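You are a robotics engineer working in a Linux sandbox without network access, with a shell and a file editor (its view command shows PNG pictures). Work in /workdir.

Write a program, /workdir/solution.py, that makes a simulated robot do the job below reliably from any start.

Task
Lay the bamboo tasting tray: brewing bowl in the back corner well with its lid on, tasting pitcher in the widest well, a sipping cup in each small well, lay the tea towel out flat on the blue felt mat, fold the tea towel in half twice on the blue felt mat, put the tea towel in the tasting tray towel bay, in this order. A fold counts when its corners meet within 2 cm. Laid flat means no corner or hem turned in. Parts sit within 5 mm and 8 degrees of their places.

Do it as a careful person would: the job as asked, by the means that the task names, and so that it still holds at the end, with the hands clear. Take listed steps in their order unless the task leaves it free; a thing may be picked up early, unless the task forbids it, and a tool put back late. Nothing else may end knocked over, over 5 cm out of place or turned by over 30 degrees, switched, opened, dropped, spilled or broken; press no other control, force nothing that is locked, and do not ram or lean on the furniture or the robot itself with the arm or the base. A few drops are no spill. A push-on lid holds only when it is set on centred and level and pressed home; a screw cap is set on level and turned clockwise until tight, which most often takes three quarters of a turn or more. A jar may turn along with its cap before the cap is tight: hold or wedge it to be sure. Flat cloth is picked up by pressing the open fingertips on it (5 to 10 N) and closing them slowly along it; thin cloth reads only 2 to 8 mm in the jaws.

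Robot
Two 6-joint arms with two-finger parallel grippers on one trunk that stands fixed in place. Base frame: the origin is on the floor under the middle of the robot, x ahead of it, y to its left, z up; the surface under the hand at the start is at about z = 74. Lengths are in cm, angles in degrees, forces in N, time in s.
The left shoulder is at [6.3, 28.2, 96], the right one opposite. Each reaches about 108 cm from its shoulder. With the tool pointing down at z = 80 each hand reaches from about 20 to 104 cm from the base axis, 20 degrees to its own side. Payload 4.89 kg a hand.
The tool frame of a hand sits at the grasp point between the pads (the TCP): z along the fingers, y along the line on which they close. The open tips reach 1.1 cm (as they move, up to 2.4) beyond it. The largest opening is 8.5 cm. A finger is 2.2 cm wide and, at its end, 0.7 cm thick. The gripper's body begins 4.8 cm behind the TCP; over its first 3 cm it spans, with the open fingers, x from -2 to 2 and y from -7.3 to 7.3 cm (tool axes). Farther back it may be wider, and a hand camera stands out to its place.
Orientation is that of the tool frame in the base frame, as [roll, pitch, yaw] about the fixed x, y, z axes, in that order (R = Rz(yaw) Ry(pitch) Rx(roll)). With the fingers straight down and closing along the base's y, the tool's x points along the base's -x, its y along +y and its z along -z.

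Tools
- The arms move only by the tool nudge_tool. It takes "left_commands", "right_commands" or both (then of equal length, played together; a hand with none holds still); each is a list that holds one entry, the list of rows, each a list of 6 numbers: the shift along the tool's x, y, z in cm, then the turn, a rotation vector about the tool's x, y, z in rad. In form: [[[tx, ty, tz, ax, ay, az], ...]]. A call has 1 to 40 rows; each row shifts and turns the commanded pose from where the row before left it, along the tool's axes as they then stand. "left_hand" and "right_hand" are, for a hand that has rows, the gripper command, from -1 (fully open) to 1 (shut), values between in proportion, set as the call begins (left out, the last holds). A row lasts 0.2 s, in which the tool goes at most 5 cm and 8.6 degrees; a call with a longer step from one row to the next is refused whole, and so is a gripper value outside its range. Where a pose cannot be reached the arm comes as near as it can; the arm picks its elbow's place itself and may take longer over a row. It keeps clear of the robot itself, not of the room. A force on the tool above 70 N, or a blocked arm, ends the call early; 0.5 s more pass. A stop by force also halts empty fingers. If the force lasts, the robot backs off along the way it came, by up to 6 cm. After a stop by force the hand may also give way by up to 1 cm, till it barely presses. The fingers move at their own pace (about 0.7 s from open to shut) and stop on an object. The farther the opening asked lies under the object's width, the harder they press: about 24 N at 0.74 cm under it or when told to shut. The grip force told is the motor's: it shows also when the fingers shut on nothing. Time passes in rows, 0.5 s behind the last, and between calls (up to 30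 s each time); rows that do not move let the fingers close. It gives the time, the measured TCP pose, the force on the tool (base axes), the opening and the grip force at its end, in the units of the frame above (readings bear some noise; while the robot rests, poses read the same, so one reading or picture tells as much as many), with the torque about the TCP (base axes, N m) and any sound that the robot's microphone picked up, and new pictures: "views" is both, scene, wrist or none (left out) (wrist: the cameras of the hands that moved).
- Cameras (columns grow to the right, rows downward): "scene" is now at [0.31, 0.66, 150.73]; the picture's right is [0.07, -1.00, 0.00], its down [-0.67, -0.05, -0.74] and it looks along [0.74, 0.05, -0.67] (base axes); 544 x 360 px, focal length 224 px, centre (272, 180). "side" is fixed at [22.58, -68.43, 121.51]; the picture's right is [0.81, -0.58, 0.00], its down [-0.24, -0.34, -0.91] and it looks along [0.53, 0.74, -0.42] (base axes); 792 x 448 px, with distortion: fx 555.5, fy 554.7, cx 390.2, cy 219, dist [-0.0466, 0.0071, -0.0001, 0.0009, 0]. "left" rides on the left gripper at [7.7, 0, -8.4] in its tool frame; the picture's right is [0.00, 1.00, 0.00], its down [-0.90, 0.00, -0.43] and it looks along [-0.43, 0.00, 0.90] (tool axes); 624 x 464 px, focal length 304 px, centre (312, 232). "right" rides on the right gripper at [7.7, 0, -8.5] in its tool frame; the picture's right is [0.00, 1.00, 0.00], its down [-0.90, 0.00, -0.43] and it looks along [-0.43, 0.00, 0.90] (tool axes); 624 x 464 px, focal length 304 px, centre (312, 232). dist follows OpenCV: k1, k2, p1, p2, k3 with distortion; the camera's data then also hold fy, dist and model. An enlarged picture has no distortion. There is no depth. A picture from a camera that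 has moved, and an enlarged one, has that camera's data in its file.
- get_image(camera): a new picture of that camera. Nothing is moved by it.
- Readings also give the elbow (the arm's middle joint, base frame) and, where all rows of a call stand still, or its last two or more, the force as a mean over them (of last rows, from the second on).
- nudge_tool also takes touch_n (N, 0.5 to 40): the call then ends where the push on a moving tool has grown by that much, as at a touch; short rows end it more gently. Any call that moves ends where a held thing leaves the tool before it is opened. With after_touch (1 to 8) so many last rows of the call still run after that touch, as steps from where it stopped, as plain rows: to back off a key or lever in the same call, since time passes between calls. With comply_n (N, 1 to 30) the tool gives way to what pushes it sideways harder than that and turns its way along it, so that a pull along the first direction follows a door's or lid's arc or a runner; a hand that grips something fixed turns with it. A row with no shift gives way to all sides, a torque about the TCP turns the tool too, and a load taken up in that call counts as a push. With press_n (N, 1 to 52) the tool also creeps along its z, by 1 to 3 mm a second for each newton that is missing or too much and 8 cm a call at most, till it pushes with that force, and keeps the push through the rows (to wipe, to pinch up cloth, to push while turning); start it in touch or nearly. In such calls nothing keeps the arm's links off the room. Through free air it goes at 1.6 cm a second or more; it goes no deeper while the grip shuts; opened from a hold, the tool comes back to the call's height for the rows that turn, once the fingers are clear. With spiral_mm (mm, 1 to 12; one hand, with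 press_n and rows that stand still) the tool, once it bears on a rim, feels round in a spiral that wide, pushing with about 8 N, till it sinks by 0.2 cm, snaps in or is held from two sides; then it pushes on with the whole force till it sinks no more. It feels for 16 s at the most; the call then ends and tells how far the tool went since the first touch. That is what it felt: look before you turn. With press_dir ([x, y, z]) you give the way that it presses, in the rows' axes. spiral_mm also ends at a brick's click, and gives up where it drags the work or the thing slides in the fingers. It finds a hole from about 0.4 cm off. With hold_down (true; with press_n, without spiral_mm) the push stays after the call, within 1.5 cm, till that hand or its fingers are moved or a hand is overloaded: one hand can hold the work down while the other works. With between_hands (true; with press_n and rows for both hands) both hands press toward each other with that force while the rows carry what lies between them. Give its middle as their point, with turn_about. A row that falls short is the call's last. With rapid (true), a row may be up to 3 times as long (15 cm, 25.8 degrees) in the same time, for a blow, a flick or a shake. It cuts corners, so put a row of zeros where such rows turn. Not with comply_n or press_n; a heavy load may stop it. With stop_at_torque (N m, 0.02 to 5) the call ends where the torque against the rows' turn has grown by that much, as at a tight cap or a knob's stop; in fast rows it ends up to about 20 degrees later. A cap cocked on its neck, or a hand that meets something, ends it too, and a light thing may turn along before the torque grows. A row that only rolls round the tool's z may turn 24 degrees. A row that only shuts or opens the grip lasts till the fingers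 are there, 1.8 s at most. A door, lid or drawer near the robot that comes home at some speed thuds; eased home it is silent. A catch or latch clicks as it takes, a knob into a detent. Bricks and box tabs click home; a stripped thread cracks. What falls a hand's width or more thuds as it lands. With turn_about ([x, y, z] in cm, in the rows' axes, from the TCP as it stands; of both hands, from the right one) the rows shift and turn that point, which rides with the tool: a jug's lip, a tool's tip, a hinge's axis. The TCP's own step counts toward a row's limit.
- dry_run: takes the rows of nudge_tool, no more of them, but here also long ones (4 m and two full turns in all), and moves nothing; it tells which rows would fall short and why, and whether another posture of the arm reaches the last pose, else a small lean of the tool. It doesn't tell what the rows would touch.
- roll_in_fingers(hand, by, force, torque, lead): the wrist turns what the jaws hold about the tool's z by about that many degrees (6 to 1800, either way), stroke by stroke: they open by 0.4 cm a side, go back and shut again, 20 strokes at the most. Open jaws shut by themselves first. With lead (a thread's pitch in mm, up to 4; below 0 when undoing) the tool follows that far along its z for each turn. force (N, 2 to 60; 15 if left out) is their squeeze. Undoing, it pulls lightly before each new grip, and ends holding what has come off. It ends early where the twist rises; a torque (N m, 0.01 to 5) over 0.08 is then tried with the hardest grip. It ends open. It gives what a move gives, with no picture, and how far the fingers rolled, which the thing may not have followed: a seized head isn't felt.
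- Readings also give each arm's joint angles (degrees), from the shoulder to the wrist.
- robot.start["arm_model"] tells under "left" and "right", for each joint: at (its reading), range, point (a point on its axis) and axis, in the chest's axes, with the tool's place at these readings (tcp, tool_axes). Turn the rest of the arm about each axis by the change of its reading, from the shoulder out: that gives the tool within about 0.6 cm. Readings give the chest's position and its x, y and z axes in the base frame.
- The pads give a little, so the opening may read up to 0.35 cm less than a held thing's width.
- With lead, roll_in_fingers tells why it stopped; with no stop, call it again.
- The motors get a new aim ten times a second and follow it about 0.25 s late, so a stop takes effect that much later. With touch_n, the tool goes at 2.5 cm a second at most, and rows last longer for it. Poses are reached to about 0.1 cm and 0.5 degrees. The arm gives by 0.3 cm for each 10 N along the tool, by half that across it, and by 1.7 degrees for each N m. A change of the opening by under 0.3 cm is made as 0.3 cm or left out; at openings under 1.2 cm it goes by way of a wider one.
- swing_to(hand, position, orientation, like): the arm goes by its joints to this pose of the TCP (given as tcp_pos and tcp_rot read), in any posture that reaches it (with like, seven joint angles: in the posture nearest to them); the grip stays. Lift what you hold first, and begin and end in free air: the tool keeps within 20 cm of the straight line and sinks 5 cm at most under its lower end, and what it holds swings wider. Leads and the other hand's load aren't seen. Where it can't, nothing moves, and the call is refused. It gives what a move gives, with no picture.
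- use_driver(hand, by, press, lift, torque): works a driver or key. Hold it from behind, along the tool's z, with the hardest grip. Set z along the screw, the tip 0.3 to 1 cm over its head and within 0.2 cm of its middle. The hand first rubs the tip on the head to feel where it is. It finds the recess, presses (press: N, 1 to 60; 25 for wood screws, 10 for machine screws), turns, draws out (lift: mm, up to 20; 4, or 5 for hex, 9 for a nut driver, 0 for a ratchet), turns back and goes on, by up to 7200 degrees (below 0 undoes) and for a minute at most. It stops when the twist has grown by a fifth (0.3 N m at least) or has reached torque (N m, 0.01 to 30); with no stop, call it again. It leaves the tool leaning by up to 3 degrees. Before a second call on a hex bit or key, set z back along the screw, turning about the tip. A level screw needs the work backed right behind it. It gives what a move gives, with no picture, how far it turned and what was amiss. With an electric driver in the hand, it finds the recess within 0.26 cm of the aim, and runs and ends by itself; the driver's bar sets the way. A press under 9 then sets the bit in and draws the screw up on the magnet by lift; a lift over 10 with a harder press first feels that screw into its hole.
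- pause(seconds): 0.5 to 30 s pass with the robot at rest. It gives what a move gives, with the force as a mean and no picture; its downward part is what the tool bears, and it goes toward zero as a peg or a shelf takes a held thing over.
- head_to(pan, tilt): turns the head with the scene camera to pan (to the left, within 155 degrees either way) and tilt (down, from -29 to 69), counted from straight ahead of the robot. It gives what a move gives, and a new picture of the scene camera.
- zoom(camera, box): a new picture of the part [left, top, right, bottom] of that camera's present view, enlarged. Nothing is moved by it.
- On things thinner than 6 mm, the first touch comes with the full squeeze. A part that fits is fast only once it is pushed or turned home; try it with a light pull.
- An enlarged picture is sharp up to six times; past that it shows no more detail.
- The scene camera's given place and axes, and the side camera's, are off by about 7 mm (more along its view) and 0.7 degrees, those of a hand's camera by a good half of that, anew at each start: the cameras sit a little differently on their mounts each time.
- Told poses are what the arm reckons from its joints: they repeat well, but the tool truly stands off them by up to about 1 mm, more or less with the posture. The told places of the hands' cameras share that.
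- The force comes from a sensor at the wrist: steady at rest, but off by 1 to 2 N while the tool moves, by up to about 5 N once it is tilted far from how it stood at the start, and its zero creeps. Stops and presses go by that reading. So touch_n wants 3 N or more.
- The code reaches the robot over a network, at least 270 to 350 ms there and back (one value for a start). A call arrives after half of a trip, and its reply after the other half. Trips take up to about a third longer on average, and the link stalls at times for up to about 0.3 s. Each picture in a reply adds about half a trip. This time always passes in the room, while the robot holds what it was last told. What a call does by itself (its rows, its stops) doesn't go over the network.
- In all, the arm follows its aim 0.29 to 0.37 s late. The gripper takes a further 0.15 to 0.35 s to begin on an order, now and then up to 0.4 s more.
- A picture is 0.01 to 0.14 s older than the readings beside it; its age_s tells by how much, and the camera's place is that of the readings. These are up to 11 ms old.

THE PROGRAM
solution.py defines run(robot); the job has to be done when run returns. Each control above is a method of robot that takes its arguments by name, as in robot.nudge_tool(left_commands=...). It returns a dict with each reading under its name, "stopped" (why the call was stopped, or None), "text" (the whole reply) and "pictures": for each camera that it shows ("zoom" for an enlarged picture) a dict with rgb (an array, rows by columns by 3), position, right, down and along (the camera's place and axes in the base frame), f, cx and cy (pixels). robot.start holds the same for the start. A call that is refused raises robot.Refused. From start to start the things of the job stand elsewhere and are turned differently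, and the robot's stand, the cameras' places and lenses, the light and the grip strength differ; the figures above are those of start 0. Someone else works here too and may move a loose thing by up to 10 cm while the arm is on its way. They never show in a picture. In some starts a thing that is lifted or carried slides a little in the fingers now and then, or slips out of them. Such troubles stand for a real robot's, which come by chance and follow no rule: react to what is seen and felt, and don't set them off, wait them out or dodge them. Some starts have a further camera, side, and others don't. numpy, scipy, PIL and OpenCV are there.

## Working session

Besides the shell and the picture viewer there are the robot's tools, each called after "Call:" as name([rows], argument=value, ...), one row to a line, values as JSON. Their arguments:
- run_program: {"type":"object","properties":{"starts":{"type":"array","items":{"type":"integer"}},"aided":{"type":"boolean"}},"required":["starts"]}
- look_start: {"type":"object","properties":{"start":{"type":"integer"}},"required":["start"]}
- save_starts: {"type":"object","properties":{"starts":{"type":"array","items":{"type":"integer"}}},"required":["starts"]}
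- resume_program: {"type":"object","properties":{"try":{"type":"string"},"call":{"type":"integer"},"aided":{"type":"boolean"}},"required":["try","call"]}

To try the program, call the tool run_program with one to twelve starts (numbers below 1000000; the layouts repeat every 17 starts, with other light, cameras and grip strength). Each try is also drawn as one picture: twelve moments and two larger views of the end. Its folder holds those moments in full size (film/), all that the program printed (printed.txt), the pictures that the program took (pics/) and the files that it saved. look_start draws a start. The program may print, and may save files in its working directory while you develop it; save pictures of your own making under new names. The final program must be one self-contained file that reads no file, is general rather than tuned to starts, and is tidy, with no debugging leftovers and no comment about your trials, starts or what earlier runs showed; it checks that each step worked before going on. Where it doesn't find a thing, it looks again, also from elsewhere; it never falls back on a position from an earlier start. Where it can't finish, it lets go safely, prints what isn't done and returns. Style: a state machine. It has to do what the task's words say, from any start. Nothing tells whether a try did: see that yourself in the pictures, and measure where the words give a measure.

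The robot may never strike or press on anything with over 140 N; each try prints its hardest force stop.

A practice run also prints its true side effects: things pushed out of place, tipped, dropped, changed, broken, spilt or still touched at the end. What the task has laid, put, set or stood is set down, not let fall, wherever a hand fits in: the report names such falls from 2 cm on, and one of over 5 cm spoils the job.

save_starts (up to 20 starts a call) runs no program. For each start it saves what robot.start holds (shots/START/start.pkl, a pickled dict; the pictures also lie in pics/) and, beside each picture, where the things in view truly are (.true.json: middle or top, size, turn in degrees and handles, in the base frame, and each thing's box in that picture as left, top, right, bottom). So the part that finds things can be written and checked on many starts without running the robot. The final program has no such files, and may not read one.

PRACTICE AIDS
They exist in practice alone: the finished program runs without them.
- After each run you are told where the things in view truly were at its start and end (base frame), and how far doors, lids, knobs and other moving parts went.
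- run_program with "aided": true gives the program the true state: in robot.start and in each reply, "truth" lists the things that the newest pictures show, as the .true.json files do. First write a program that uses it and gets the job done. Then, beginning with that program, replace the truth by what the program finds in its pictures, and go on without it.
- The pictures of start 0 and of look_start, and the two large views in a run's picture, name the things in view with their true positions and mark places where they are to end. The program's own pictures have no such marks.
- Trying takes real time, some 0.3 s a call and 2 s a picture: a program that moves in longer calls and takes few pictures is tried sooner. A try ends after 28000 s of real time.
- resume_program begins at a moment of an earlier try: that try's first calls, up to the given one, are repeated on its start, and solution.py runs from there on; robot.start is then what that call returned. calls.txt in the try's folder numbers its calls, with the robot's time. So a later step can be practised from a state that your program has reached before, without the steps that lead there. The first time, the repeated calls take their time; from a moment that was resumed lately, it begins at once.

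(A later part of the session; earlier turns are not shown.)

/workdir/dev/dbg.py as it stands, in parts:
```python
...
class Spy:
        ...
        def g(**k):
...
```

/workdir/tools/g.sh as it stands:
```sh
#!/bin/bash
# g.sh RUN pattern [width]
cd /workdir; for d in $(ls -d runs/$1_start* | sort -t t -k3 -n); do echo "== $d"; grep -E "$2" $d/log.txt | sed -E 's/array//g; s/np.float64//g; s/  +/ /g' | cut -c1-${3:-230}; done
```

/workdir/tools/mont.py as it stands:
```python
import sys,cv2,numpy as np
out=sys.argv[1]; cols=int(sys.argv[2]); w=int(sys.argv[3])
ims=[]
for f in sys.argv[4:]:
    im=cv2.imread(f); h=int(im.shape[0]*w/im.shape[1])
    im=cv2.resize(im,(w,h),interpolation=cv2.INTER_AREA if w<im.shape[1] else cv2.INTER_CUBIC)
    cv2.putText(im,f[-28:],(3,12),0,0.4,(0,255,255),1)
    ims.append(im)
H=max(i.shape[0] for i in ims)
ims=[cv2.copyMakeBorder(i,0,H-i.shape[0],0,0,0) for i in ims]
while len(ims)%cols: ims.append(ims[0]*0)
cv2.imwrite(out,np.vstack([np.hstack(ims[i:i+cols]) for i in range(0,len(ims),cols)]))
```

Call:
run_program(starts=[0,1,2,3,4,5,6,7,8,9,10,11], aided=true)

```text
start 0: the program ran to its end; ended at 291 s after 135 calls; force stops 0; side effects: none; picture: runs/026_start0/film.png
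truly, at the start (base frame, cm): bamboo tasting tray middle [73.7, 30.3, 75.1], turned -91.0 degrees; brewing bowl middle [91.9, 48.8, 76.4], turned -7.0 degrees; tasting pitcher middle [90.9, 25.2, 76.4], turned -3.0 degrees; sipping cup middle [91.5, 16.2, 75.4], turned 2.0 degrees; sipping cup middle [104.1, 18.1, 75.4], turned -13.0 degrees; brewing bowl lid middle [96.8, 34.3, 75.3], turned 4.0 degrees; tea towel middle [77.4, -31.9, 75.4], its own corners [[80.0, -33.5, 74.1], [85.5, -37.3, 74.1], [72.6, -39.1, 74.1], [66.9, -22.2, 74.7]], 37% lying open; blue felt mat top [81.0, -5.5, 74.4], turned -90.0 degrees; tasting tray towel bay top [73.6, 23.5, 74.6], turned -91.0 degrees; bamboo size sign middle [74.0, -56.0, 80.9], turned -85.0 degrees
truly, at the end (base frame, cm): bamboo tasting tray middle [73.7, 30.3, 75.1], turned -91.0 degrees; brewing bowl middle [91.9, 48.8, 76.4], turned -7.0 degrees; tasting pitcher middle [90.9, 25.2, 76.4], turned -3.0 degrees; sipping cup middle [91.5, 16.2, 75.4], turned 2.0 degrees; sipping cup middle [104.1, 18.1, 75.4], turned -13.0 degrees; brewing bowl lid middle [96.8, 34.3, 75.3], turned 4.0 degrees; tea towel middle [66.2, -4.4, 75.0], its own corners [[60.1, -11.4, 74.3], [60.4, -11.4, 74.1], [60.8, -12.0, 74.1], [60.9, -11.6, 74.7]], 25% lying open; blue felt mat top [81.0, -5.5, 74.4], turned -90.0 degrees; tasting tray towel bay top [73.6, 23.5, 74.6], turned -91.0 degrees

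start 1: the program ran to its end; ended at 268 s after 124 calls; force stops 0; side effects: tt towel on the floor; picture: runs/026_start1/film.png
truly, at the start (base frame, cm): bamboo tasting tray middle [72.2, 36.6, 75.1], turned -86.0 degrees; brewing bowl middle [93.8, 48.5, 76.4], turned 17.0 degrees; tasting pitcher middle [94.2, 27.5, 76.4], turned -7.0 degrees; sipping cup middle [89.0, 16.7, 75.4], turned 9.0 degrees; sipping cup middle [104.8, 15.4, 75.4], turned -21.0 degrees; brewing bowl lid middle [96.0, 35.7, 75.3], turned 3.0 degrees; tea towel middle [77.4, -31.9, 75.4], its own corners [[80.0, -33.5, 74.1], [85.5, -37.3, 74.1], [72.6, -39.1, 74.1], [66.9, -22.2, 74.7]], 37% lying open; blue felt mat top [81.0, -5.5, 74.4], turned -90.0 degrees; tasting tray towel bay top [72.7, 29.8, 74.6], turned -86.0 degrees; bamboo size sign middle [74.0, -56.0, 80.9], turned -85.0 degrees; folded green t-shirt middle [74.3, -55.7, 77.1], turned -89.0 degrees; folded green t-shirt middle [75.4, -56.4, 75.0], turned -91.0 degrees
truly, at the end (base frame, cm): bamboo tasting tray middle [72.2, 36.6, 75.1], turned -86.0 degrees; brewing bowl middle [93.8, 48.5, 76.4], turned 17.0 degrees; tasting pitcher middle [94.2, 27.5, 76.4], turned -7.0 degrees; sipping cup middle [89.0, 16.7, 75.4], turned 9.0 degrees; sipping cup middle [104.8, 15.4, 75.4], turned -21.0 degrees; brewing bowl lid middle [96.0, 35.7, 75.3], turned 3.0 degrees; tea towel middle [60.3, -5.2, 1.6], its own corners [[60.8, -13.9, 0.1], [61.0, -13.1, 0.3], [66.7, -10.1, 0.1], [56.2, -12.9, 1.5]], 24% lying open; blue felt mat top [81.0, -5.5, 74.4], turned -90.0 degrees; tasting tray towel bay top [72.7, 29.8, 74.6], turned -86.0 degrees

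start 2: the program ran to its end; ended at 261 s after 123 calls; force stops 0; side effects: none; picture: runs/026_start2/film.png
truly, at the start (base frame, cm): bamboo tasting tray middle [74.0, 32.7, 75.1], turned -86.0 degrees; brewing bowl middle [93.2, 45.3, 76.4], turned 11.0 degrees; tasting pitcher middle [94.6, 27.7, 76.4], turned -10.0 degrees; sipping cup middle [90.8, 19.5, 75.4], turned -14.0 degrees; sipping cup middle [101.0, 17.4, 75.4], turned 21.0 degrees; brewing bowl lid middle [96.8, 35.9, 75.3], turned 2.0 degrees; tea towel middle [77.4, -31.9, 75.4], its own corners [[80.0, -33.5, 74.1], [85.5, -37.3, 74.1], [72.6, -39.1, 74.1], [66.9, -22.2, 74.7]], 37% lying open; blue felt mat top [81.0, -5.5, 74.4], turned -90.0 degrees; tasting tray towel bay top [74.4, 25.9, 74.6], turned -86.0 degrees
truly, at the end (base frame, cm): bamboo tasting tray middle [74.0, 32.7, 75.1], turned -86.0 degrees; brewing bowl middle [93.2, 45.3, 76.4], turned 11.0 degrees; tasting pitcher middle [94.6, 27.7, 76.4], turned -10.0 degrees; sipping cup middle [90.8, 19.5, 75.4], turned -14.0 degrees; sipping cup middle [101.0, 17.4, 75.4], turned 21.0 degrees; brewing bowl lid middle [96.8, 35.9, 75.3], turned 2.0 degrees; tea towel middle [74.9, 25.9, 75.0], its own corners [[69.3, 18.6, 76.3], [68.9, 18.5, 75.9], [69.3, 18.7, 75.6], [70.1, 18.4, 76.5]], 26% lying open; blue felt mat top [81.0, -5.5, 74.4], turned -90.0 degrees; tasting tray towel bay top [74.4, 25.9, 74.6], turned -86.0 degrees

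start 3: the program ran to its end; ended at 267 s after 126 calls; force stops 0; side effects: none; picture: runs/026_start3/film.png
truly, at the start (base frame, cm): bamboo tasting tray middle [72.8, 36.4, 75.1], turned -96.0 degrees; brewing bowl middle [94.2, 49.5, 76.4], turned -22.0 degrees; tasting pitcher middle [92.6, 27.2, 76.4], turned -4.0 degrees; sipping cup middle [91.0, 15.9, 75.4], turned 3.0 degrees; sipping cup middle [103.6, 7.7, 75.4], turned -34.0 degrees; brewing bowl lid middle [95.3, 38.0, 75.3], turned -14.0 degrees; tea towel middle [77.4, -31.9, 75.4], its own corners [[80.0, -33.5, 74.1], [85.5, -37.3, 74.1], [72.6, -39.1, 74.1], [66.9, -22.2, 74.7]], 37% lying open; blue felt mat top [81.0, -5.5, 74.4], turned -90.0 degrees; tasting tray towel bay top [72.1, 29.6, 74.6], turned -96.0 degrees; bamboo size sign middle [74.0, -56.0, 80.9], turned -85.0 degrees; folded green t-shirt middle [74.3, -55.7, 77.1], turned -89.0 degrees; folded green t-shirt middle [75.4, -56.4, 75.0], turned -91.0 degrees
truly, at the end (base frame, cm): bamboo tasting tray middle [72.8, 36.4, 75.1], turned -96.0 degrees; brewing bowl middle [94.2, 49.5, 76.4], turned -22.0 degrees; tasting pitcher middle [92.6, 27.2, 76.4], turned -4.0 degrees; sipping cup middle [91.0, 15.9, 75.4], turned 3.0 degrees; sipping cup middle [103.6, 7.7, 75.4], turned -34.0 degrees; brewing bowl lid middle [95.3, 38.0, 75.3], turned -14.0 degrees; tea towel middle [63.9, -3.4, 75.2], its own corners [[58.8, -9.7, 74.1], [59.2, -10.4, 74.1], [60.0, -10.8, 74.1], [59.9, -10.0, 74.8]], 19% lying open; blue felt mat top [81.0, -5.5, 74.4], turned -90.0 degrees; tasting tray towel bay top [72.1, 29.6, 74.6], turned -96.0 degrees

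start 4: the program ran to its end; ended at 309 s after 138 calls; force stops 0; side effects: none; picture: runs/026_start4/film.png
truly, at the start (base frame, cm): bamboo tasting tray middle [71.6, 35.5, 75.1], turned -88.0 degrees; brewing bowl middle [101.4, 36.8, 76.4], turned -3.0 degrees; tasting pitcher middle [87.8, 26.3, 76.4], turned 12.0 degrees; sipping cup middle [91.0, 16.3, 75.4], turned 5.0 degrees; sipping cup middle [96.4, 24.9, 75.4], turned -22.0 degrees; brewing bowl lid middle [91.4, 40.0, 75.3], turned 3.0 degrees; tea towel middle [77.4, -31.9, 75.4], its own corners [[80.0, -33.5, 74.1], [85.5, -37.3, 74.1], [72.6, -39.1, 74.1], [66.9, -22.2, 74.7]], 37% lying open; blue felt mat top [81.0, -5.5, 74.4], turned -90.0 degrees; tasting tray towel bay top [71.8, 28.7, 74.6], turned -88.0 degrees; bamboo size sign middle [74.0, -56.0, 80.9], turned -85.0 degrees; folded green t-shirt middle [74.3, -55.7, 77.1], turned -89.0 degrees; folded green t-shirt middle [75.4, -56.4, 75.0], turned -91.0 degrees
truly, at the end (base frame, cm): bamboo tasting tray middle [71.6, 35.5, 75.1], turned -88.0 degrees; brewing bowl middle [101.4, 36.8, 76.4], turned -3.0 degrees; tasting pitcher middle [87.8, 26.3, 76.4], turned 12.0 degrees; sipping cup middle [91.0, 16.3, 75.4], turned 5.0 degrees; sipping cup middle [96.4, 24.9, 75.4], turned -22.0 degrees; brewing bowl lid middle [91.4, 40.0, 75.3], turned 3.0 degrees; tea towel middle [72.8, 32.0, 76.6], its own corners [[70.2, 27.2, 74.7], [68.8, 36.4, 75.1], [65.6, 22.5, 74.7], [70.3, 25.1, 75.6]], 25% lying open; blue felt mat top [81.0, -5.5, 74.4], turned -90.0 degrees; tasting tray towel bay top [71.8, 28.7, 74.6], turned -88.0 degrees

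start 5: the program ran to its end; ended at 307 s after 138 calls; force stops 0; side effects: none; picture: runs/026_start5/film.png
truly, at the start (base frame, cm): bamboo tasting tray middle [73.3, 36.4, 75.1], turned -94.0 degrees; brewing bowl middle [97.3, 47.7, 76.4], turned 16.0 degrees; tasting pitcher middle [94.0, 28.0, 76.4], turned 0.0 degrees; sipping cup middle [91.6, 17.1, 75.4], turned 4.0 degrees; sipping cup middle [100.4, 19.0, 75.4], turned 5.0 degrees; brewing bowl lid middle [97.5, 35.9, 75.3], turned 3.0 degrees; tea towel middle [77.4, -31.9, 75.4], its own corners [[80.0, -33.5, 74.1], [85.5, -37.3, 74.1], [72.6, -39.1, 74.1], [66.9, -22.2, 74.7]], 37% lying open; blue felt mat top [81.0, -5.5, 74.4], turned -90.0 degrees; tasting tray towel bay top [72.8, 29.6, 74.6], turned -94.0 degrees
truly, at the end (base frame, cm): bamboo tasting tray middle [73.3, 36.4, 75.1], turned -94.0 degrees; brewing bowl middle [97.3, 47.7, 76.4], turned 16.0 degrees; tasting pitcher middle [94.0, 28.0, 76.4], turned 0.0 degrees; sipping cup middle [91.6, 17.1, 75.4], turned 4.0 degrees; sipping cup middle [100.4, 19.0, 75.4], turned 5.0 degrees; brewing bowl lid middle [97.5, 35.9, 75.3], turned 3.0 degrees; tea towel middle [73.2, 30.3, 75.1], its own corners [[66.7, 23.4, 76.2], [66.3, 23.9, 75.6], [66.4, 23.8, 75.5], [67.3, 23.6, 76.8]], 26% lying open; blue felt mat top [81.0, -5.5, 74.4], turned -90.0 degrees; tasting tray towel bay top [72.8, 29.6, 74.6], turned -94.0 degrees

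start 6: the program ran to its end; ended at 256 s after 118 calls; force stops 0; side effects: none; picture: runs/026_start6/film.png
truly, at the start (base frame, cm): bamboo tasting tray middle [72.8, 34.3, 75.1], turned -91.0 degrees; brewing bowl middle [97.0, 44.5, 76.4], turned -24.0 degrees; tasting pitcher middle [93.6, 26.7, 76.4], turned 4.0 degrees; sipping cup middle [89.1, 18.6, 75.4], turned -23.0 degrees; sipping cup middle [103.5, 18.4, 75.4], turned -5.0 degrees; brewing bowl lid middle [95.8, 35.2, 75.3], turned 4.0 degrees; tea towel middle [77.4, -31.9, 75.4], its own corners [[80.0, -33.5, 74.1], [85.5, -37.3, 74.1], [72.6, -39.1, 74.1], [66.9, -22.2, 74.7]], 37% lying open; blue felt mat top [81.0, -5.5, 74.4], turned -90.0 degrees; tasting tray towel bay top [72.6, 27.5, 74.6], turned -91.0 degrees; bamboo size sign middle [74.0, -56.0, 80.9], turned -85.0 degrees; folded green t-shirt middle [74.3, -55.7, 77.1], turned -89.0 degrees
truly, at the end (base frame, cm): bamboo tasting tray middle [72.8, 34.3, 75.1], turned -91.0 degrees; brewing bowl middle [97.0, 44.5, 76.4], turned -24.0 degrees; tasting pitcher middle [93.6, 26.7, 76.4], turned 4.0 degrees; sipping cup middle [89.1, 18.6, 75.4], turned -23.0 degrees; sipping cup middle [103.5, 18.4, 75.4], turned -5.0 degrees; brewing bowl lid middle [95.8, 35.2, 75.3], turned 4.0 degrees; tea towel middle [73.7, 28.3, 75.6], its own corners [[67.3, 20.9, 74.7], [68.4, 20.7, 74.7], [77.4, 27.0, 74.8], [68.0, 20.5, 75.2]], 24% lying open; blue felt mat top [81.0, -5.5, 74.4], turned -90.0 degrees; tasting tray towel bay top [72.6, 27.5, 74.6], turned -91.0 degrees

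start 7: the program ran to its end; ended at 206 s after 94 calls; force stops 0; side effects: none; picture: runs/026_start7/film.png
truly, at the start (base frame, cm): bamboo tasting tray middle [74.0, 35.4, 75.1], turned -88.0 degrees; brewing bowl middle [92.3, 44.0, 76.4], turned 4.0 degrees; tasting pitcher middle [91.5, 27.5, 76.4], turned -6.0 degrees; sipping cup middle [90.3, 15.4, 75.4], turned -2.0 degrees; sipping cup middle [104.9, 16.1, 75.4], turned 22.0 degrees; brewing bowl lid middle [94.0, 35.7, 75.3], turned -6.0 degrees; tea towel middle [77.4, -31.9, 75.4], its own corners [[80.0, -33.5, 74.1], [85.5, -37.3, 74.1], [72.6, -39.1, 74.1], [66.9, -22.2, 74.7]], 37% lying open; blue felt mat top [81.0, -5.5, 74.4], turned -90.0 degrees; tasting tray towel bay top [74.2, 28.6, 74.6], turned -88.0 degrees
truly, at the end (base frame, cm): bamboo tasting tray middle [74.0, 35.4, 75.1], turned -88.0 degrees; brewing bowl middle [92.3, 44.0, 76.4], turned 4.0 degrees; tasting pitcher middle [91.5, 27.5, 76.4], turned -6.0 degrees; sipping cup middle [90.3, 15.4, 75.4], turned -2.0 degrees; sipping cup middle [104.9, 16.1, 75.4], turned 22.0 degrees; brewing bowl lid middle [94.0, 35.7, 75.3], turned -6.0 degrees; tea towel middle [67.5, -4.1, 75.6], its own corners [[60.1, -8.4, 74.1], [61.0, -9.5, 74.3], [61.3, -9.7, 74.1], [60.3, -9.0, 74.6]], 20% lying open; blue felt mat top [81.0, -5.5, 74.4], turned -90.0 degrees; tasting tray towel bay top [74.2, 28.6, 74.6], turned -88.0 degrees

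start 8: the program ran to its end; ended at 274 s after 133 calls; force stops 0; side effects: none; picture: runs/026_start8/film.png
truly, at the start (base frame, cm): bamboo tasting tray middle [74.0, 32.0, 75.1], turned -90.0 degrees; brewing bowl middle [96.0, 47.1, 76.4], turned -3.0 degrees; tasting pitcher middle [91.9, 27.1, 76.4], turned -2.0 degrees; sipping cup middle [91.3, 14.8, 75.4], turned -3.0 degrees; sipping cup middle [100.4, 12.9, 75.4], turned 26.0 degrees; brewing bowl lid middle [92.5, 35.7, 75.3], turned 27.0 degrees; tea towel middle [77.4, -31.9, 75.4], its own corners [[80.0, -33.5, 74.1], [85.5, -37.3, 74.1], [72.6, -39.1, 74.1], [66.9, -22.2, 74.7]], 37% lying open; blue felt mat top [81.0, -5.5, 74.4], turned -90.0 degrees; tasting tray towel bay top [74.0, 25.2, 74.6], turned -90.0 degrees; bamboo size sign middle [74.0, -56.0, 80.9], turned -85.0 degrees; folded green t-shirt middle [74.3, -55.7, 77.1], turned -89.0 degrees; folded green t-shirt middle [75.4, -56.4, 75.0], turned -91.0 degrees
truly, at the end (base frame, cm): bamboo tasting tray middle [74.0, 32.0, 75.1], turned -90.0 degrees; brewing bowl middle [96.0, 47.1, 76.4], turned -3.0 degrees; tasting pitcher middle [91.9, 27.1, 76.4], turned -2.0 degrees; sipping cup middle [91.3, 14.8, 75.4], turned -3.0 degrees; sipping cup middle [100.4, 12.9, 75.4], turned 26.0 degrees; brewing bowl lid middle [92.5, 35.7, 75.3], turned 27.0 degrees; tea towel middle [73.3, 25.5, 75.3], its own corners [[68.0, 18.4, 75.4], [66.8, 18.5, 74.9], [66.7, 18.2, 74.7], [69.2, 18.1, 75.8]], 26% lying open; blue felt mat top [81.0, -5.5, 74.4], turned -90.0 degrees; tasting tray towel bay top [74.0, 25.2, 74.6], turned -90.0 degrees

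start 9: the program ran to its end; ended at 288 s after 137 calls; force stops 0; side effects: tt towel is still touched; picture: runs/026_start9/film.png
truly, at the start (base frame, cm): bamboo tasting tray middle [74.6, 33.8, 75.1], turned -89.0 degrees; brewing bowl middle [97.5, 47.7, 76.4], turned -1.0 degrees; tasting pitcher middle [94.3, 27.3, 76.4], turned -4.0 degrees; sipping cup middle [91.3, 14.4, 75.4], turned -11.0 degrees; sipping cup middle [101.4, 19.7, 75.4], turned -2.0 degrees; brewing bowl lid middle [91.2, 39.7, 75.3], turned 1.0 degrees; tea towel middle [77.4, -31.9, 75.4], its own corners [[80.0, -33.5, 74.1], [85.5, -37.3, 74.1], [72.6, -39.1, 74.1], [66.9, -22.2, 74.7]], 37% lying open; blue felt mat top [81.0, -5.5, 74.4], turned -90.0 degrees; tasting tray towel bay top [74.7, 27.0, 74.6], turned -89.0 degrees
truly, at the end (base frame, cm): bamboo tasting tray middle [74.6, 33.8, 75.1], turned -89.0 degrees; brewing bowl middle [97.5, 47.7, 76.4], turned -1.0 degrees; tasting pitcher middle [94.3, 27.3, 76.4], turned -4.0 degrees; sipping cup middle [91.3, 14.4, 75.4], turned -11.0 degrees; sipping cup middle [101.4, 19.7, 75.4], turned -2.0 degrees; brewing bowl lid middle [91.2, 39.7, 75.3], turned 1.0 degrees; tea towel middle [81.5, 23.8, 81.7], its own corners [[81.8, 19.3, 89.5], [81.7, 18.9, 89.4], [81.7, 19.1, 88.8], [82.1, 18.8, 88.5]], 11% lying open; blue felt mat top [81.0, -5.5, 74.4], turned -90.0 degrees; tasting tray towel bay top [74.7, 27.0, 74.6], turned -89.0 degrees

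start 10: the program ran to its end; ended at 240 s after 111 calls; force stops 0; side effects: none; picture: runs/026_start10/film.png
truly, at the start (base frame, cm): bamboo tasting tray middle [72.3, 32.0, 75.1], turned -94.0 degrees; brewing bowl middle [94.5, 45.7, 76.4], turned 5.0 degrees; tasting pitcher middle [90.5, 24.4, 76.4], turned -9.0 degrees; sipping cup middle [89.6, 16.9, 75.4], turned -2.0 degrees; sipping cup middle [99.0, 15.8, 75.4], turned 11.0 degrees; brewing bowl lid middle [96.7, 35.4, 75.3], turned -15.0 degrees; tea towel middle [77.4, -31.9, 75.4], its own corners [[80.0, -33.5, 74.1], [85.5, -37.3, 74.1], [72.6, -39.1, 74.1], [66.9, -22.2, 74.7]], 37% lying open; blue felt mat top [81.0, -5.5, 74.4], turned -90.0 degrees; tasting tray towel bay top [71.8, 25.2, 74.6], turned -94.0 degrees
truly, at the end (base frame, cm): bamboo tasting tray middle [72.3, 32.0, 75.1], turned -94.0 degrees; brewing bowl middle [94.5, 45.7, 76.4], turned 5.0 degrees; tasting pitcher middle [90.5, 24.4, 76.4], turned -9.0 degrees; sipping cup middle [89.6, 16.9, 75.4], turned -2.0 degrees; sipping cup middle [99.0, 15.8, 75.4], turned 11.0 degrees; brewing bowl lid middle [96.7, 35.4, 75.3], turned -15.0 degrees; tea towel middle [72.6, 22.2, 75.3], its own corners [[64.9, 18.8, 75.7], [72.9, 10.9, 76.9], [72.4, 10.3, 76.2], [65.9, 18.5, 76.1]], 32% lying open; blue felt mat top [81.0, -5.5, 74.4], turned -90.0 degrees; tasting tray towel bay top [71.8, 25.2, 74.6], turned -94.0 degrees

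start 11: the program ran to its end; ended at 286 s after 137 calls; force stops 0; side effects: tt towel is still touched; picture: runs/026_start11/film.png
truly, at the start (base frame, cm): bamboo tasting tray middle [73.4, 36.6, 75.1], turned -89.0 degrees; brewing bowl middle [98.4, 43.9, 76.4], turned 2.0 degrees; tasting pitcher middle [94.1, 27.2, 76.4], turned -5.0 degrees; sipping cup middle [90.1, 15.4, 75.4], turned -16.0 degrees; sipping cup middle [102.1, 9.8, 75.4], turned -13.0 degrees; brewing bowl lid middle [90.5, 35.5, 75.3], turned 1.0 degrees; tea towel middle [77.4, -31.9, 75.4], its own corners [[80.0, -33.5, 74.1], [85.5, -37.3, 74.1], [72.6, -39.1, 74.1], [66.9, -22.2, 74.7]], 37% lying open; blue felt mat top [81.0, -5.5, 74.4], turned -90.0 degrees; tasting tray towel bay top [73.6, 29.8, 74.6], turned -89.0 degrees; bamboo size sign middle [74.0, -56.0, 80.9], turned -85.0 degrees; folded green t-shirt middle [74.3, -55.7, 77.1], turned -89.0 degrees; folded green t-shirt middle [75.4, -56.4, 75.0], turned -91.0 degrees
truly, at the end (base frame, cm): bamboo tasting tray middle [73.4, 36.6, 75.1], turned -89.0 degrees; brewing bowl middle [98.4, 43.9, 76.4], turned 2.0 degrees; tasting pitcher middle [94.1, 27.2, 76.4], turned -5.0 degrees; sipping cup middle [90.1, 15.4, 75.4], turned -16.0 degrees; sipping cup middle [102.1, 9.8, 75.4], turned -13.0 degrees; brewing bowl lid middle [90.5, 35.5, 75.3], turned 1.0 degrees; tea towel middle [80.4, 23.3, 79.4], its own corners [[80.3, 22.5, 88.6], [80.3, 22.7, 88.0], [84.3, 10.6, 75.6], [80.6, 21.7, 87.6]], 23% lying open; blue felt mat top [81.0, -5.5, 74.4], turned -90.0 degrees; tasting tray towel bay top [73.6, 29.8, 74.6], turned -89.0 degrees
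```

```bash
cd /workdir; cat > tools/gg.sh <<'E'
#!/bin/bash
# compact gaps
/workdir/tools/g.sh $1 "$2" ${3:-200} | sed -E "s/\[\(\[.*//; s/: \(([0-9.]+), ([0-9.]+)\)/=\2/g; s/'//g; s/([0-9]\.[0-9])[0-9]{3,}/\1/g; s/left/l/g; s/right/r/g; s/runs.//; s/\} \[\[.*/}/; s/<run_path>.//"
E
chmod +x tools/gg.sh; tools/gg.sh 026 "VARIANT|GAPS|^OVER|Trouble:|Error|SHORT|BITE" | tr '\n' ' ' | sed 's/== /\n/g'
```

```text
026_start0 VARIANT keep one walk GAPS0b {03=0.8, 12=0.8} BITE {l: (2.8), r: (2.8)} GAPS1 {01=0.1, 02=0.7, 03=0.6, 12=0.6, 13=0.8, 23=0.9} OVER {l: (-6.0), r: (-5.4)} GAPSp {01=0.2, 02=0.7, 03=0.8, 12=0.6, 13=0.8, 23=0.8} OVER {l: (-3.1), r: (-3.1)} GAPSp {01=0.4, 02=0.9, 03=0.8, 12=0.7, 13=0.7, 23=0.6} OVER {l: (-0.9), r: (-1.5)} GAPSp {01=0.4, 02=0.9, 03=0.8, 12=0.7, 13=0.7, 23=0.7} Trouble: the towel has l the fingers 
026_start1 VARIANT keep lean walk GAPS0b {03=0.9, 12=0.7} BITE {l: (2.6), r: (2.8)} GAPS1 {01=0.5, 02=0.9, 03=0.7, 12=0.7, 13=1.0, 23=1.2} OVER {l: (-6.4), r: (-5.6)} GAPSp {01=0.4, 02=0.9, 03=0.6, 12=0.7, 13=0.9, 23=1.1} OVER {l: (-2.9), r: (-2.7)} GAPSp {01=0.4, 02=1.0, 03=0.7, 12=0.6, 13=0.8, 23=1.1} OVER {l: (1.5), r: (-1.2)}  t=c.look(np.([edge+2,t.centre[1]])); snap(r,c,t,pushed,half=(28,22)); log(GAPSp,gaps(r),own(r).tolist()) Trouble: the towel is not to be seen 
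026_start2 VARIANT regrip two adv GAPS0 {03=0.6, 12=0.9} GAPS0b {03=0.7, 12=0.5} BITE {l: (2.8), r: (2.8)} GAPS1 {01=0.7, 02=0.7, 03=0.7, 12=0.6, 13=1.3, 23=1.1} OVER {l: (-6.1), r: (-5.6)} GAPSp {01=0.5, 02=0.9, 03=0.8, 12=0.6, 13=1.3, 23=1.2} OVER {l: (2.0), r: (1.8)} GAPS2 {01=0.6, 02=0.7, 03=0.8, 12=0.5, 13=1.3, 23=1.2} 
026_start3 VARIANT keep back adv GAPS0b {03=0.9, 12=0.7} BITE {l: (2.7), r: (2.8)} GAPS1 {01=0.8, 02=1.7, 03=1.1, 12=1.2, 13=1.3, 23=1.4} OVER {l: (-7.2), r: (-5.9)} GAPSp {01=0.9, 02=2.0, 03=0.9, 12=1.3, 13=0.6, 23=1.3} OVER {l: (-5.7), r: (-4.6)} GAPSp {01=0.9, 02=1.8, 03=1.0, 12=1.0, 13=0.7, 23=1.2} OVER {l: (0.3), r: (-0.6)} GAPSp {01=0.9, 02=1.8, 03=0.9, 12=1.0, 13=0.7, 23=1.2} Trouble: the towel has l the fingers 
026_start4 VARIANT keep one walk GAPS0b {01=0.3, 23=0.8} BITE {l: (2.8), r: (2.8)} GAPS1 {01=1.9, 02=1.5, 03=0.7, 12=3.0, 13=2.2, 23=1.1} OVER {l: (-5.8), r: (-5.1)} GAPSp {01=1.8, 02=1.5, 03=0.8, 12=3.0, 13=2.3, 23=1.1} OVER {l: (1.7), r: (1.8)} GAPS2 {02=6.6, 03=2.3, 23=5.4} 
026_start5 VARIANT regrip lean adv GAPS0 {03=1.0, 12=0.5} GAPS0b {03=1.6, 12=0.4} BITE {l: (2.8), r: (2.8)} GAPS1 {01=0.6, 02=0.6, 03=1.1, 12=0.2, 13=1.0, 23=1.1} OVER {l: (-6.7), r: (-6.1)} GAPSp {01=0.6, 02=0.8, 03=1.1, 12=0.4, 13=1.0, 23=1.2} OVER {l: (1.4), r: (1.5)} GAPSp {01=0.7, 02=0.7, 03=1.0, 12=0.3, 13=0.9, 23=1.0} OVER {l: (2.0), r: (2.0)} GAPS2 {01=0.9, 02=0.9, 03=0.9, 12=0.2, 13=1.6, 23=1.6} 
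026_start6 VARIANT keep two walk GAPS0b {03=0.9, 12=0.7} BITE {l: (2.8), r: (2.8)} GAPS1 {01=0.9, 02=1.1, 03=1.1, 12=0.2, 13=0.7, 23=0.9} OVER {l: (-6.5), r: (-5.7)} GAPSp {01=1.2, 02=1.5, 03=0.9, 12=0.3, 13=0.5, 23=0.8} OVER {l: (1.7), r: (2.0)} GAPS2 {01=1.1, 03=0.9, 13=0.7} 
026_start7 VARIANT keep back adv GAPS0b {03=0.9, 12=0.5} BITE {l: (2.5), r: (2.8)} GAPS1 {01=1.1, 02=1.3, 03=1.0, 12=0.2, 13=0.9, 23=1.1} OVER {l: (-7.0), r: (-5.8)} GAPSp {01=1.4, 02=1.8, 03=0.8, 12=0.4, 13=0.9, 23=1.3} ValueError: zero-size to reduction operation minimum which has no identity 
026_start8 VARIANT regrip one walk GAPS0 {03=1.0, 12=0.5} GAPS0b {03=1.0, 12=0.2} BITE {l: (2.8), r: (2.8)} GAPS1 {01=0.7, 02=1.0, 03=1.2, 12=0.4, 13=1.8, 23=2.0} OVER {l: (-6.8), r: (-5.3)} GAPSp {01=0.8, 02=1.0, 03=1.3, 12=0.5, 13=2.1, 23=2.2} OVER {l: (1.8), r: (2.1)} GAPS2 {01=1.3, 02=1.5, 03=1.3, 12=0.4, 13=2.6, 23=2.7} 
026_start9 VARIANT keep lean walk GAPS0b {03=0.7, 12=0.5} BITE {l: (2.8), r: (2.8)} GAPS1 {01=0.7, 02=1.0, 03=1.2, 12=0.4, 13=1.1, 23=1.1} OVER {l: (-7.1), r: (-6.1)} GAPSp {01=0.6, 02=1.2, 03=1.0, 12=0.8, 13=0.7, 23=0.5} OVER {l: (-4.8), r: (-3.4)} GAPSp {01=0.6, 02=1.3, 03=1.1, 12=0.8, 13=0.7, 23=0.4} OVER {l: (-1.0), r: (1.0)} GAPSp {01=0.6, 02=1.3, 03=1.1, 12=0.8, 13=0.8, 23=0.7} Trouble: the towel has l the fingers 
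026_start10 VARIANT keep two adv GAPS0b {03=0.9, 12=0.7} BITE {l: (2.6), r: (2.8)} GAPS1 {01=1.2, 02=0.9, 03=1.4, 12=0.4, 13=0.6, 23=0.9} OVER {l: (-6.4), r: (-5.7)} GAPSp {01=1.4, 02=1.3, 03=1.3, 12=0.2, 13=0.5, 23=0.6} OVER {l: (1.7), r: (2.0)} GAPS2 {03=1.1, 12=1.0} 
026_start11 VARIANT regrip back adv GAPS0 {03=0.6, 12=0.8} GAPS0b {03=0.7, 12=0.2} BITE {l: (2.5), r: (2.8)} GAPS1 {01=0.7, 02=0.6, 03=1.1, 12=0.2, 13=0.9, 23=1.1} OVER {l: (-7.5), r: (-6.1)} GAPSp {01=1.0, 02=1.4, 03=1.0, 12=0.6, 13=0.3, 23=0.5} OVER {l: (-6.2), r: (-3.6)} GAPSp {01=0.9, 02=1.3, 03=1.0, 12=0.5, 13=0.3, 23=0.5} OVER {l: (-1.6), r: (-1.8)} GAPSp {01=1.0, 02=1.5, 03=1.0, 12=0.6, 13=0.3, 23=0.6} Trouble: the towel has l the fingers 
```

```bash
cd /workdir; python3 tools/mont.py out/m.png 6 300 $(for s in 0 4 8 1 5 9 2 6 10 3 7 11; do ls runs/026_start$s/s_*push_side.png | head -1; done; for s in 0 4 8 1 5 9 2 6 10 3 7 11; do ls runs/026_start$s/j_*bayopen_r.png | head -1; done)
```

```text
ls: cannot access 'runs/026_start1/j_*bayopen_r.png': No such file or directory
ls: cannot access 'runs/026_start7/j_*bayopen_r.png': No such file or directory
```

View /workdir/out/m.png

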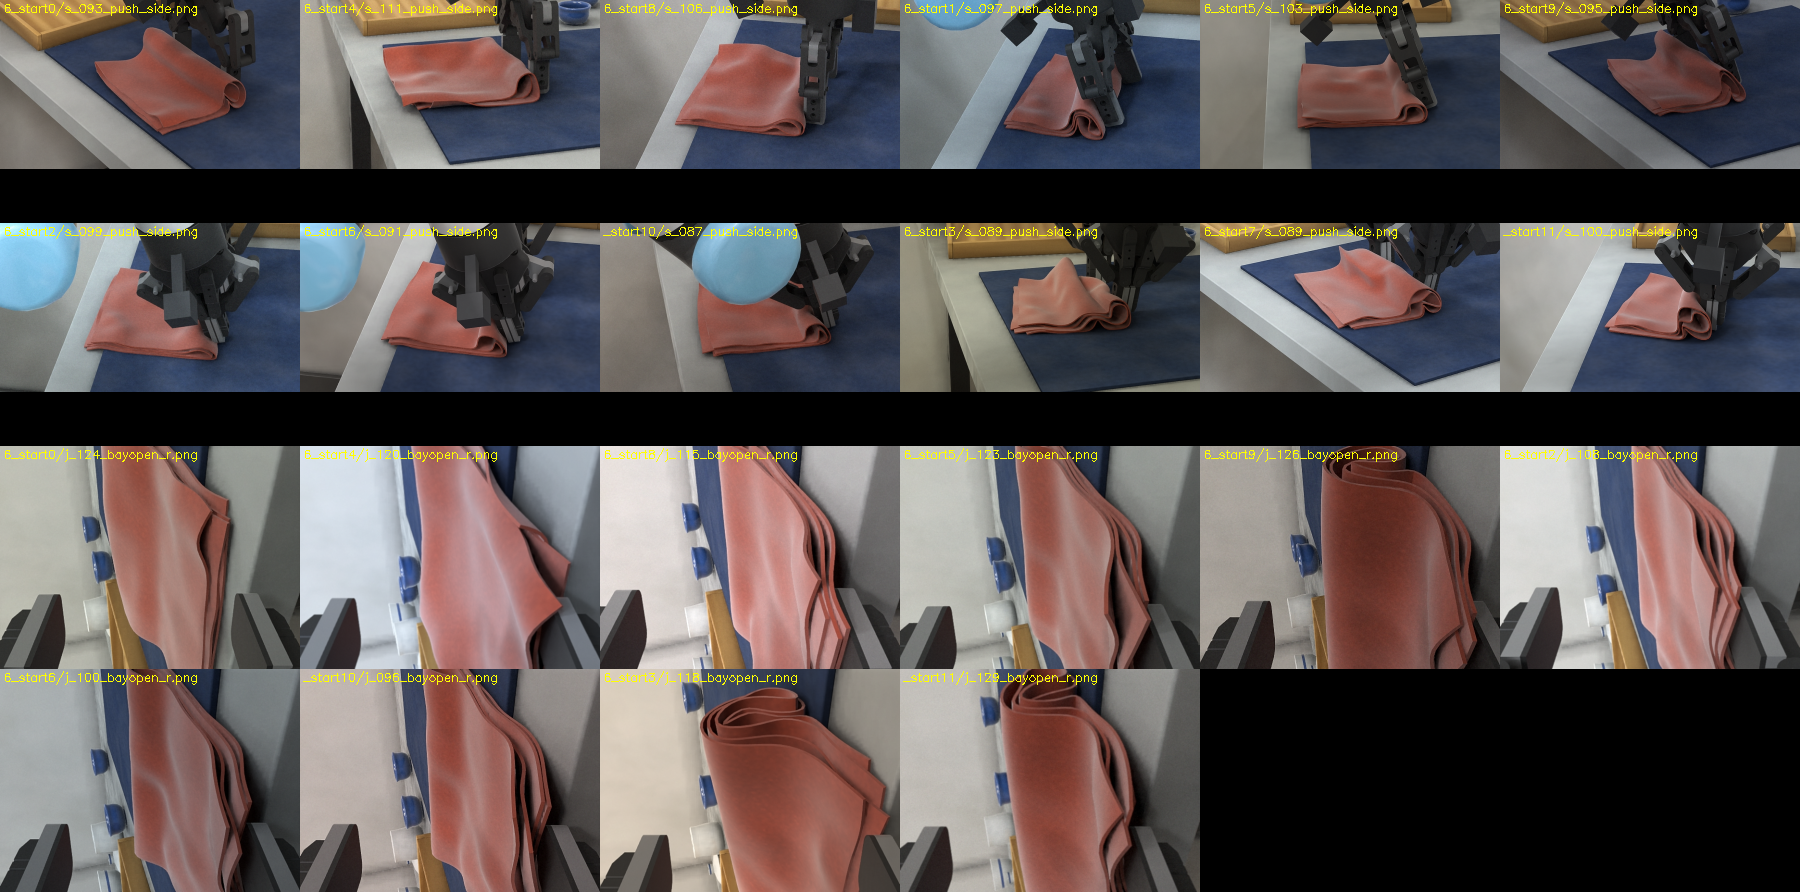

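```bash
cd /workdir; for s in 2 5 8 6 10 4; do echo "== $s"; sed -n '/^GAPS1/,$p' runs/026_start$s/log.txt | grep -E "^(GAPS1|GAPSp|HELD|DEEP|HANG2|GRAB|IN )" | sed -E "s/\{[^}]*\}//g; s/\[array.*//" | cut -c1-130; done
```

```text
== 2
GAPS1  [[64.7, -10.3, 74.8], [64.1, -10.3, 74.5], [64.4, -10.8, 74.5], [65.2, -10.5, 75.2]]
GAPSp  [[56.9, -11.2, 73.8], [56.8, -11.3, 73.3], [57.3, -11.7, 73.2], [57.4, -11.5, 74.4]]
IN None
GRAB bay [(0.39, 35.9), (0.39, 35.7)] 
HELD [[58.2, -10.7, 77.9], [58.0, -10.8, 77.9], [58.3, -11.4, 77.8], [58.6, -10.9, 77.9]] 
GRAB baydeep [(0.39, 36.1), (0.39, 35.6)] 
DEEP [[58.2, -10.8, 76.5], [58.1, -10.9, 76.4], [59.3, -11.2, 76.0], [58.7, -11.0, 76.4]] 
HANG2 [[81.7, 19.8, 89.0], [81.6, 19.6, 89.1], [81.8, 19.5, 87.8], [81.9, 19.7, 88.4]] 
== 5
GAPS1  [[64.6, -10.9, 74.6], [65.1, -10.6, 74.6], [65.2, -10.8, 74.5], [65.0, -10.7, 75.6]]
GAPSp  [[57.1, -11.8, 74.1], [57.6, -11.4, 74.1], [57.9, -11.6, 74.0], [57.5, -11.6, 75.1]]
GAPSp  [[56.6, -11.8, 73.5], [57.1, -11.4, 73.7], [57.3, -11.6, 73.6], [56.8, -11.6, 74.5]]
IN None
GRAB bay [(0.4, 30.9), (0.4, 30.8)] 
HELD [[58.0, -11.2, 77.9], [58.6, -11.0, 77.7], [58.6, -11.2, 77.6], [58.5, -11.1, 77.9]] 
GRAB baydeep [(0.4, 31.2), (0.51, 3.0)] 
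DEEP [[58.1, -10.8, 76.5], [58.7, -10.6, 76.2], [58.9, -10.9, 76.0], [58.5, -10.7, 76.5]] 
HANG2 [[79.1, 22.8, 89.1], [79.1, 23.1, 88.6], [79.0, 22.8, 88.4], [79.2, 22.9, 88.8]] 
== 8
GAPS1  [[64.6, -10.6, 74.9], [63.9, -10.6, 74.7], [63.7, -10.9, 74.5], [65.5, -11.2, 75.3]]
GAPSp  [[56.6, -11.8, 73.3], [56.2, -11.7, 72.6], [56.4, -12.0, 72.3], [57.2, -12.3, 74.3]]
IN None
GRAB bay [(0.4, 26.1), (0.4, 25.8)] 
HELD [[57.9, -11.6, 78.0], [57.1, -11.5, 78.1], [57.1, -11.9, 78.0], [58.7, -12.0, 77.9]] 
GRAB baydeep [(0.4, 25.8), (0.43, 25.9)] 
DEEP [[58.0, -11.6, 76.5], [57.8, -11.6, 76.5], [57.8, -11.9, 76.4], [58.8, -11.9, 76.4]] 
HANG2 [[80.7, 18.7, 89.0], [80.5, 18.6, 89.5], [80.5, 18.4, 89.3], [81.0, 18.5, 88.2]] 
== 6
GAPS1  [[64.4, -11.1, 74.6], [65.1, -11.7, 74.6], [65.2, -11.8, 74.5], [65.2, -11.5, 75.3]]
GAPSp  [[56.5, -11.8, 73.9], [57.5, -12.4, 74.1], [57.8, -12.5, 74.0], [57.2, -12.2, 74.4]]
IN None
GRAB bay [(0.36, 42.9), (0.27, 42.5)] 
HELD [[58.1, -11.3, 78.0], [59.2, -12.0, 77.7], [59.4, -12.2, 77.6], [58.6, -11.7, 77.9]] 
GRAB baydeep [(0.36, 43.0), (0.36, 11.9)] 
DEEP [[58.2, -11.7, 76.5], [59.5, -11.9, 76.1], [60.2, -11.6, 75.8], [58.3, -12.0, 76.6]] 
HANG2 [[79.3, 20.5, 89.1], [79.4, 20.4, 87.8], [79.0, 27.0, 77.1], [79.4, 20.2, 88.9]] 
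== 10
GAPS1  [[64.2, -11.3, 74.7], [65.3, -11.8, 74.7], [64.9, -11.8, 74.5], [65.4, -11.7, 75.3]]
GAPSp  [[56.5, -12.1, 74.0], [57.8, -12.6, 74.2], [57.7, -12.6, 74.0], [57.6, -12.4, 74.6]]
IN None
GRAB bay [(0.25, 43.4), (0.21, 42.9)] 
HELD [[58.3, -11.7, 77.9], [59.5, -12.3, 77.6], [59.3, -12.3, 77.7], [59.2, -11.9, 77.8]] 
GRAB baydeep [(0.25, 42.5), (0.25, 43.0)] 
DEEP [[58.1, -12.0, 76.5], [60.5, -12.0, 75.7], [60.3, -11.9, 75.7], [58.6, -12.1, 76.4]] 
HANG2 [[78.1, 17.8, 89.2], [72.7, 10.8, 76.4], [72.3, 10.3, 75.7], [78.3, 17.8, 88.6]] 
== 4
GAPS1  [[65.2, -10.6, 74.6], [66.6, -11.4, 75.6], [63.8, -10.3, 75.1], [64.9, -10.1, 75.0]]
GAPSp  [[58.4, -11.3, 74.1], [59.7, -12.0, 75.2], [56.9, -11.2, 74.3], [57.9, -10.8, 74.4]]
IN None
GRAB bay [(0.28, 23.8), (0.25, 23.6)] 
HELD [[58.2, -11.2, 74.6], [59.7, -12.0, 75.3], [58.4, -11.2, 77.8], [59.4, -10.6, 77.6]] 
GRAB baydeep [(0.28, 24.0), (0.15, 24.0)] 
DEEP [[58.2, -11.0, 74.2], [59.7, -11.9, 75.3], [57.6, -11.6, 76.6], [60.6, -9.8, 75.7]] 
HANG2 [[72.4, 25.9, 83.0], [69.5, 35.7, 78.7], [78.7, 22.1, 91.0], [79.8, 27.2, 84.4]] 
```

```bash
cd /workdir; python3 tools/mont.py out/m.png 6 300 $(for s in 2 5 8 6 10 4; do ls runs/026_start$s/j_*baydeep_r.png; done; for s in 2 5 8 6 10 4; do ls runs/026_start$s/s_*bayhang_side.png; done; for s in 2 5 8 6 10 4; do ls runs/026_start$s/v_*_bay.png; done; for s in 2 5 8 6 10 4; do ls runs/026_start$s/v_*_pushed.png | tail -1; done)
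```

```text
(no output)
```

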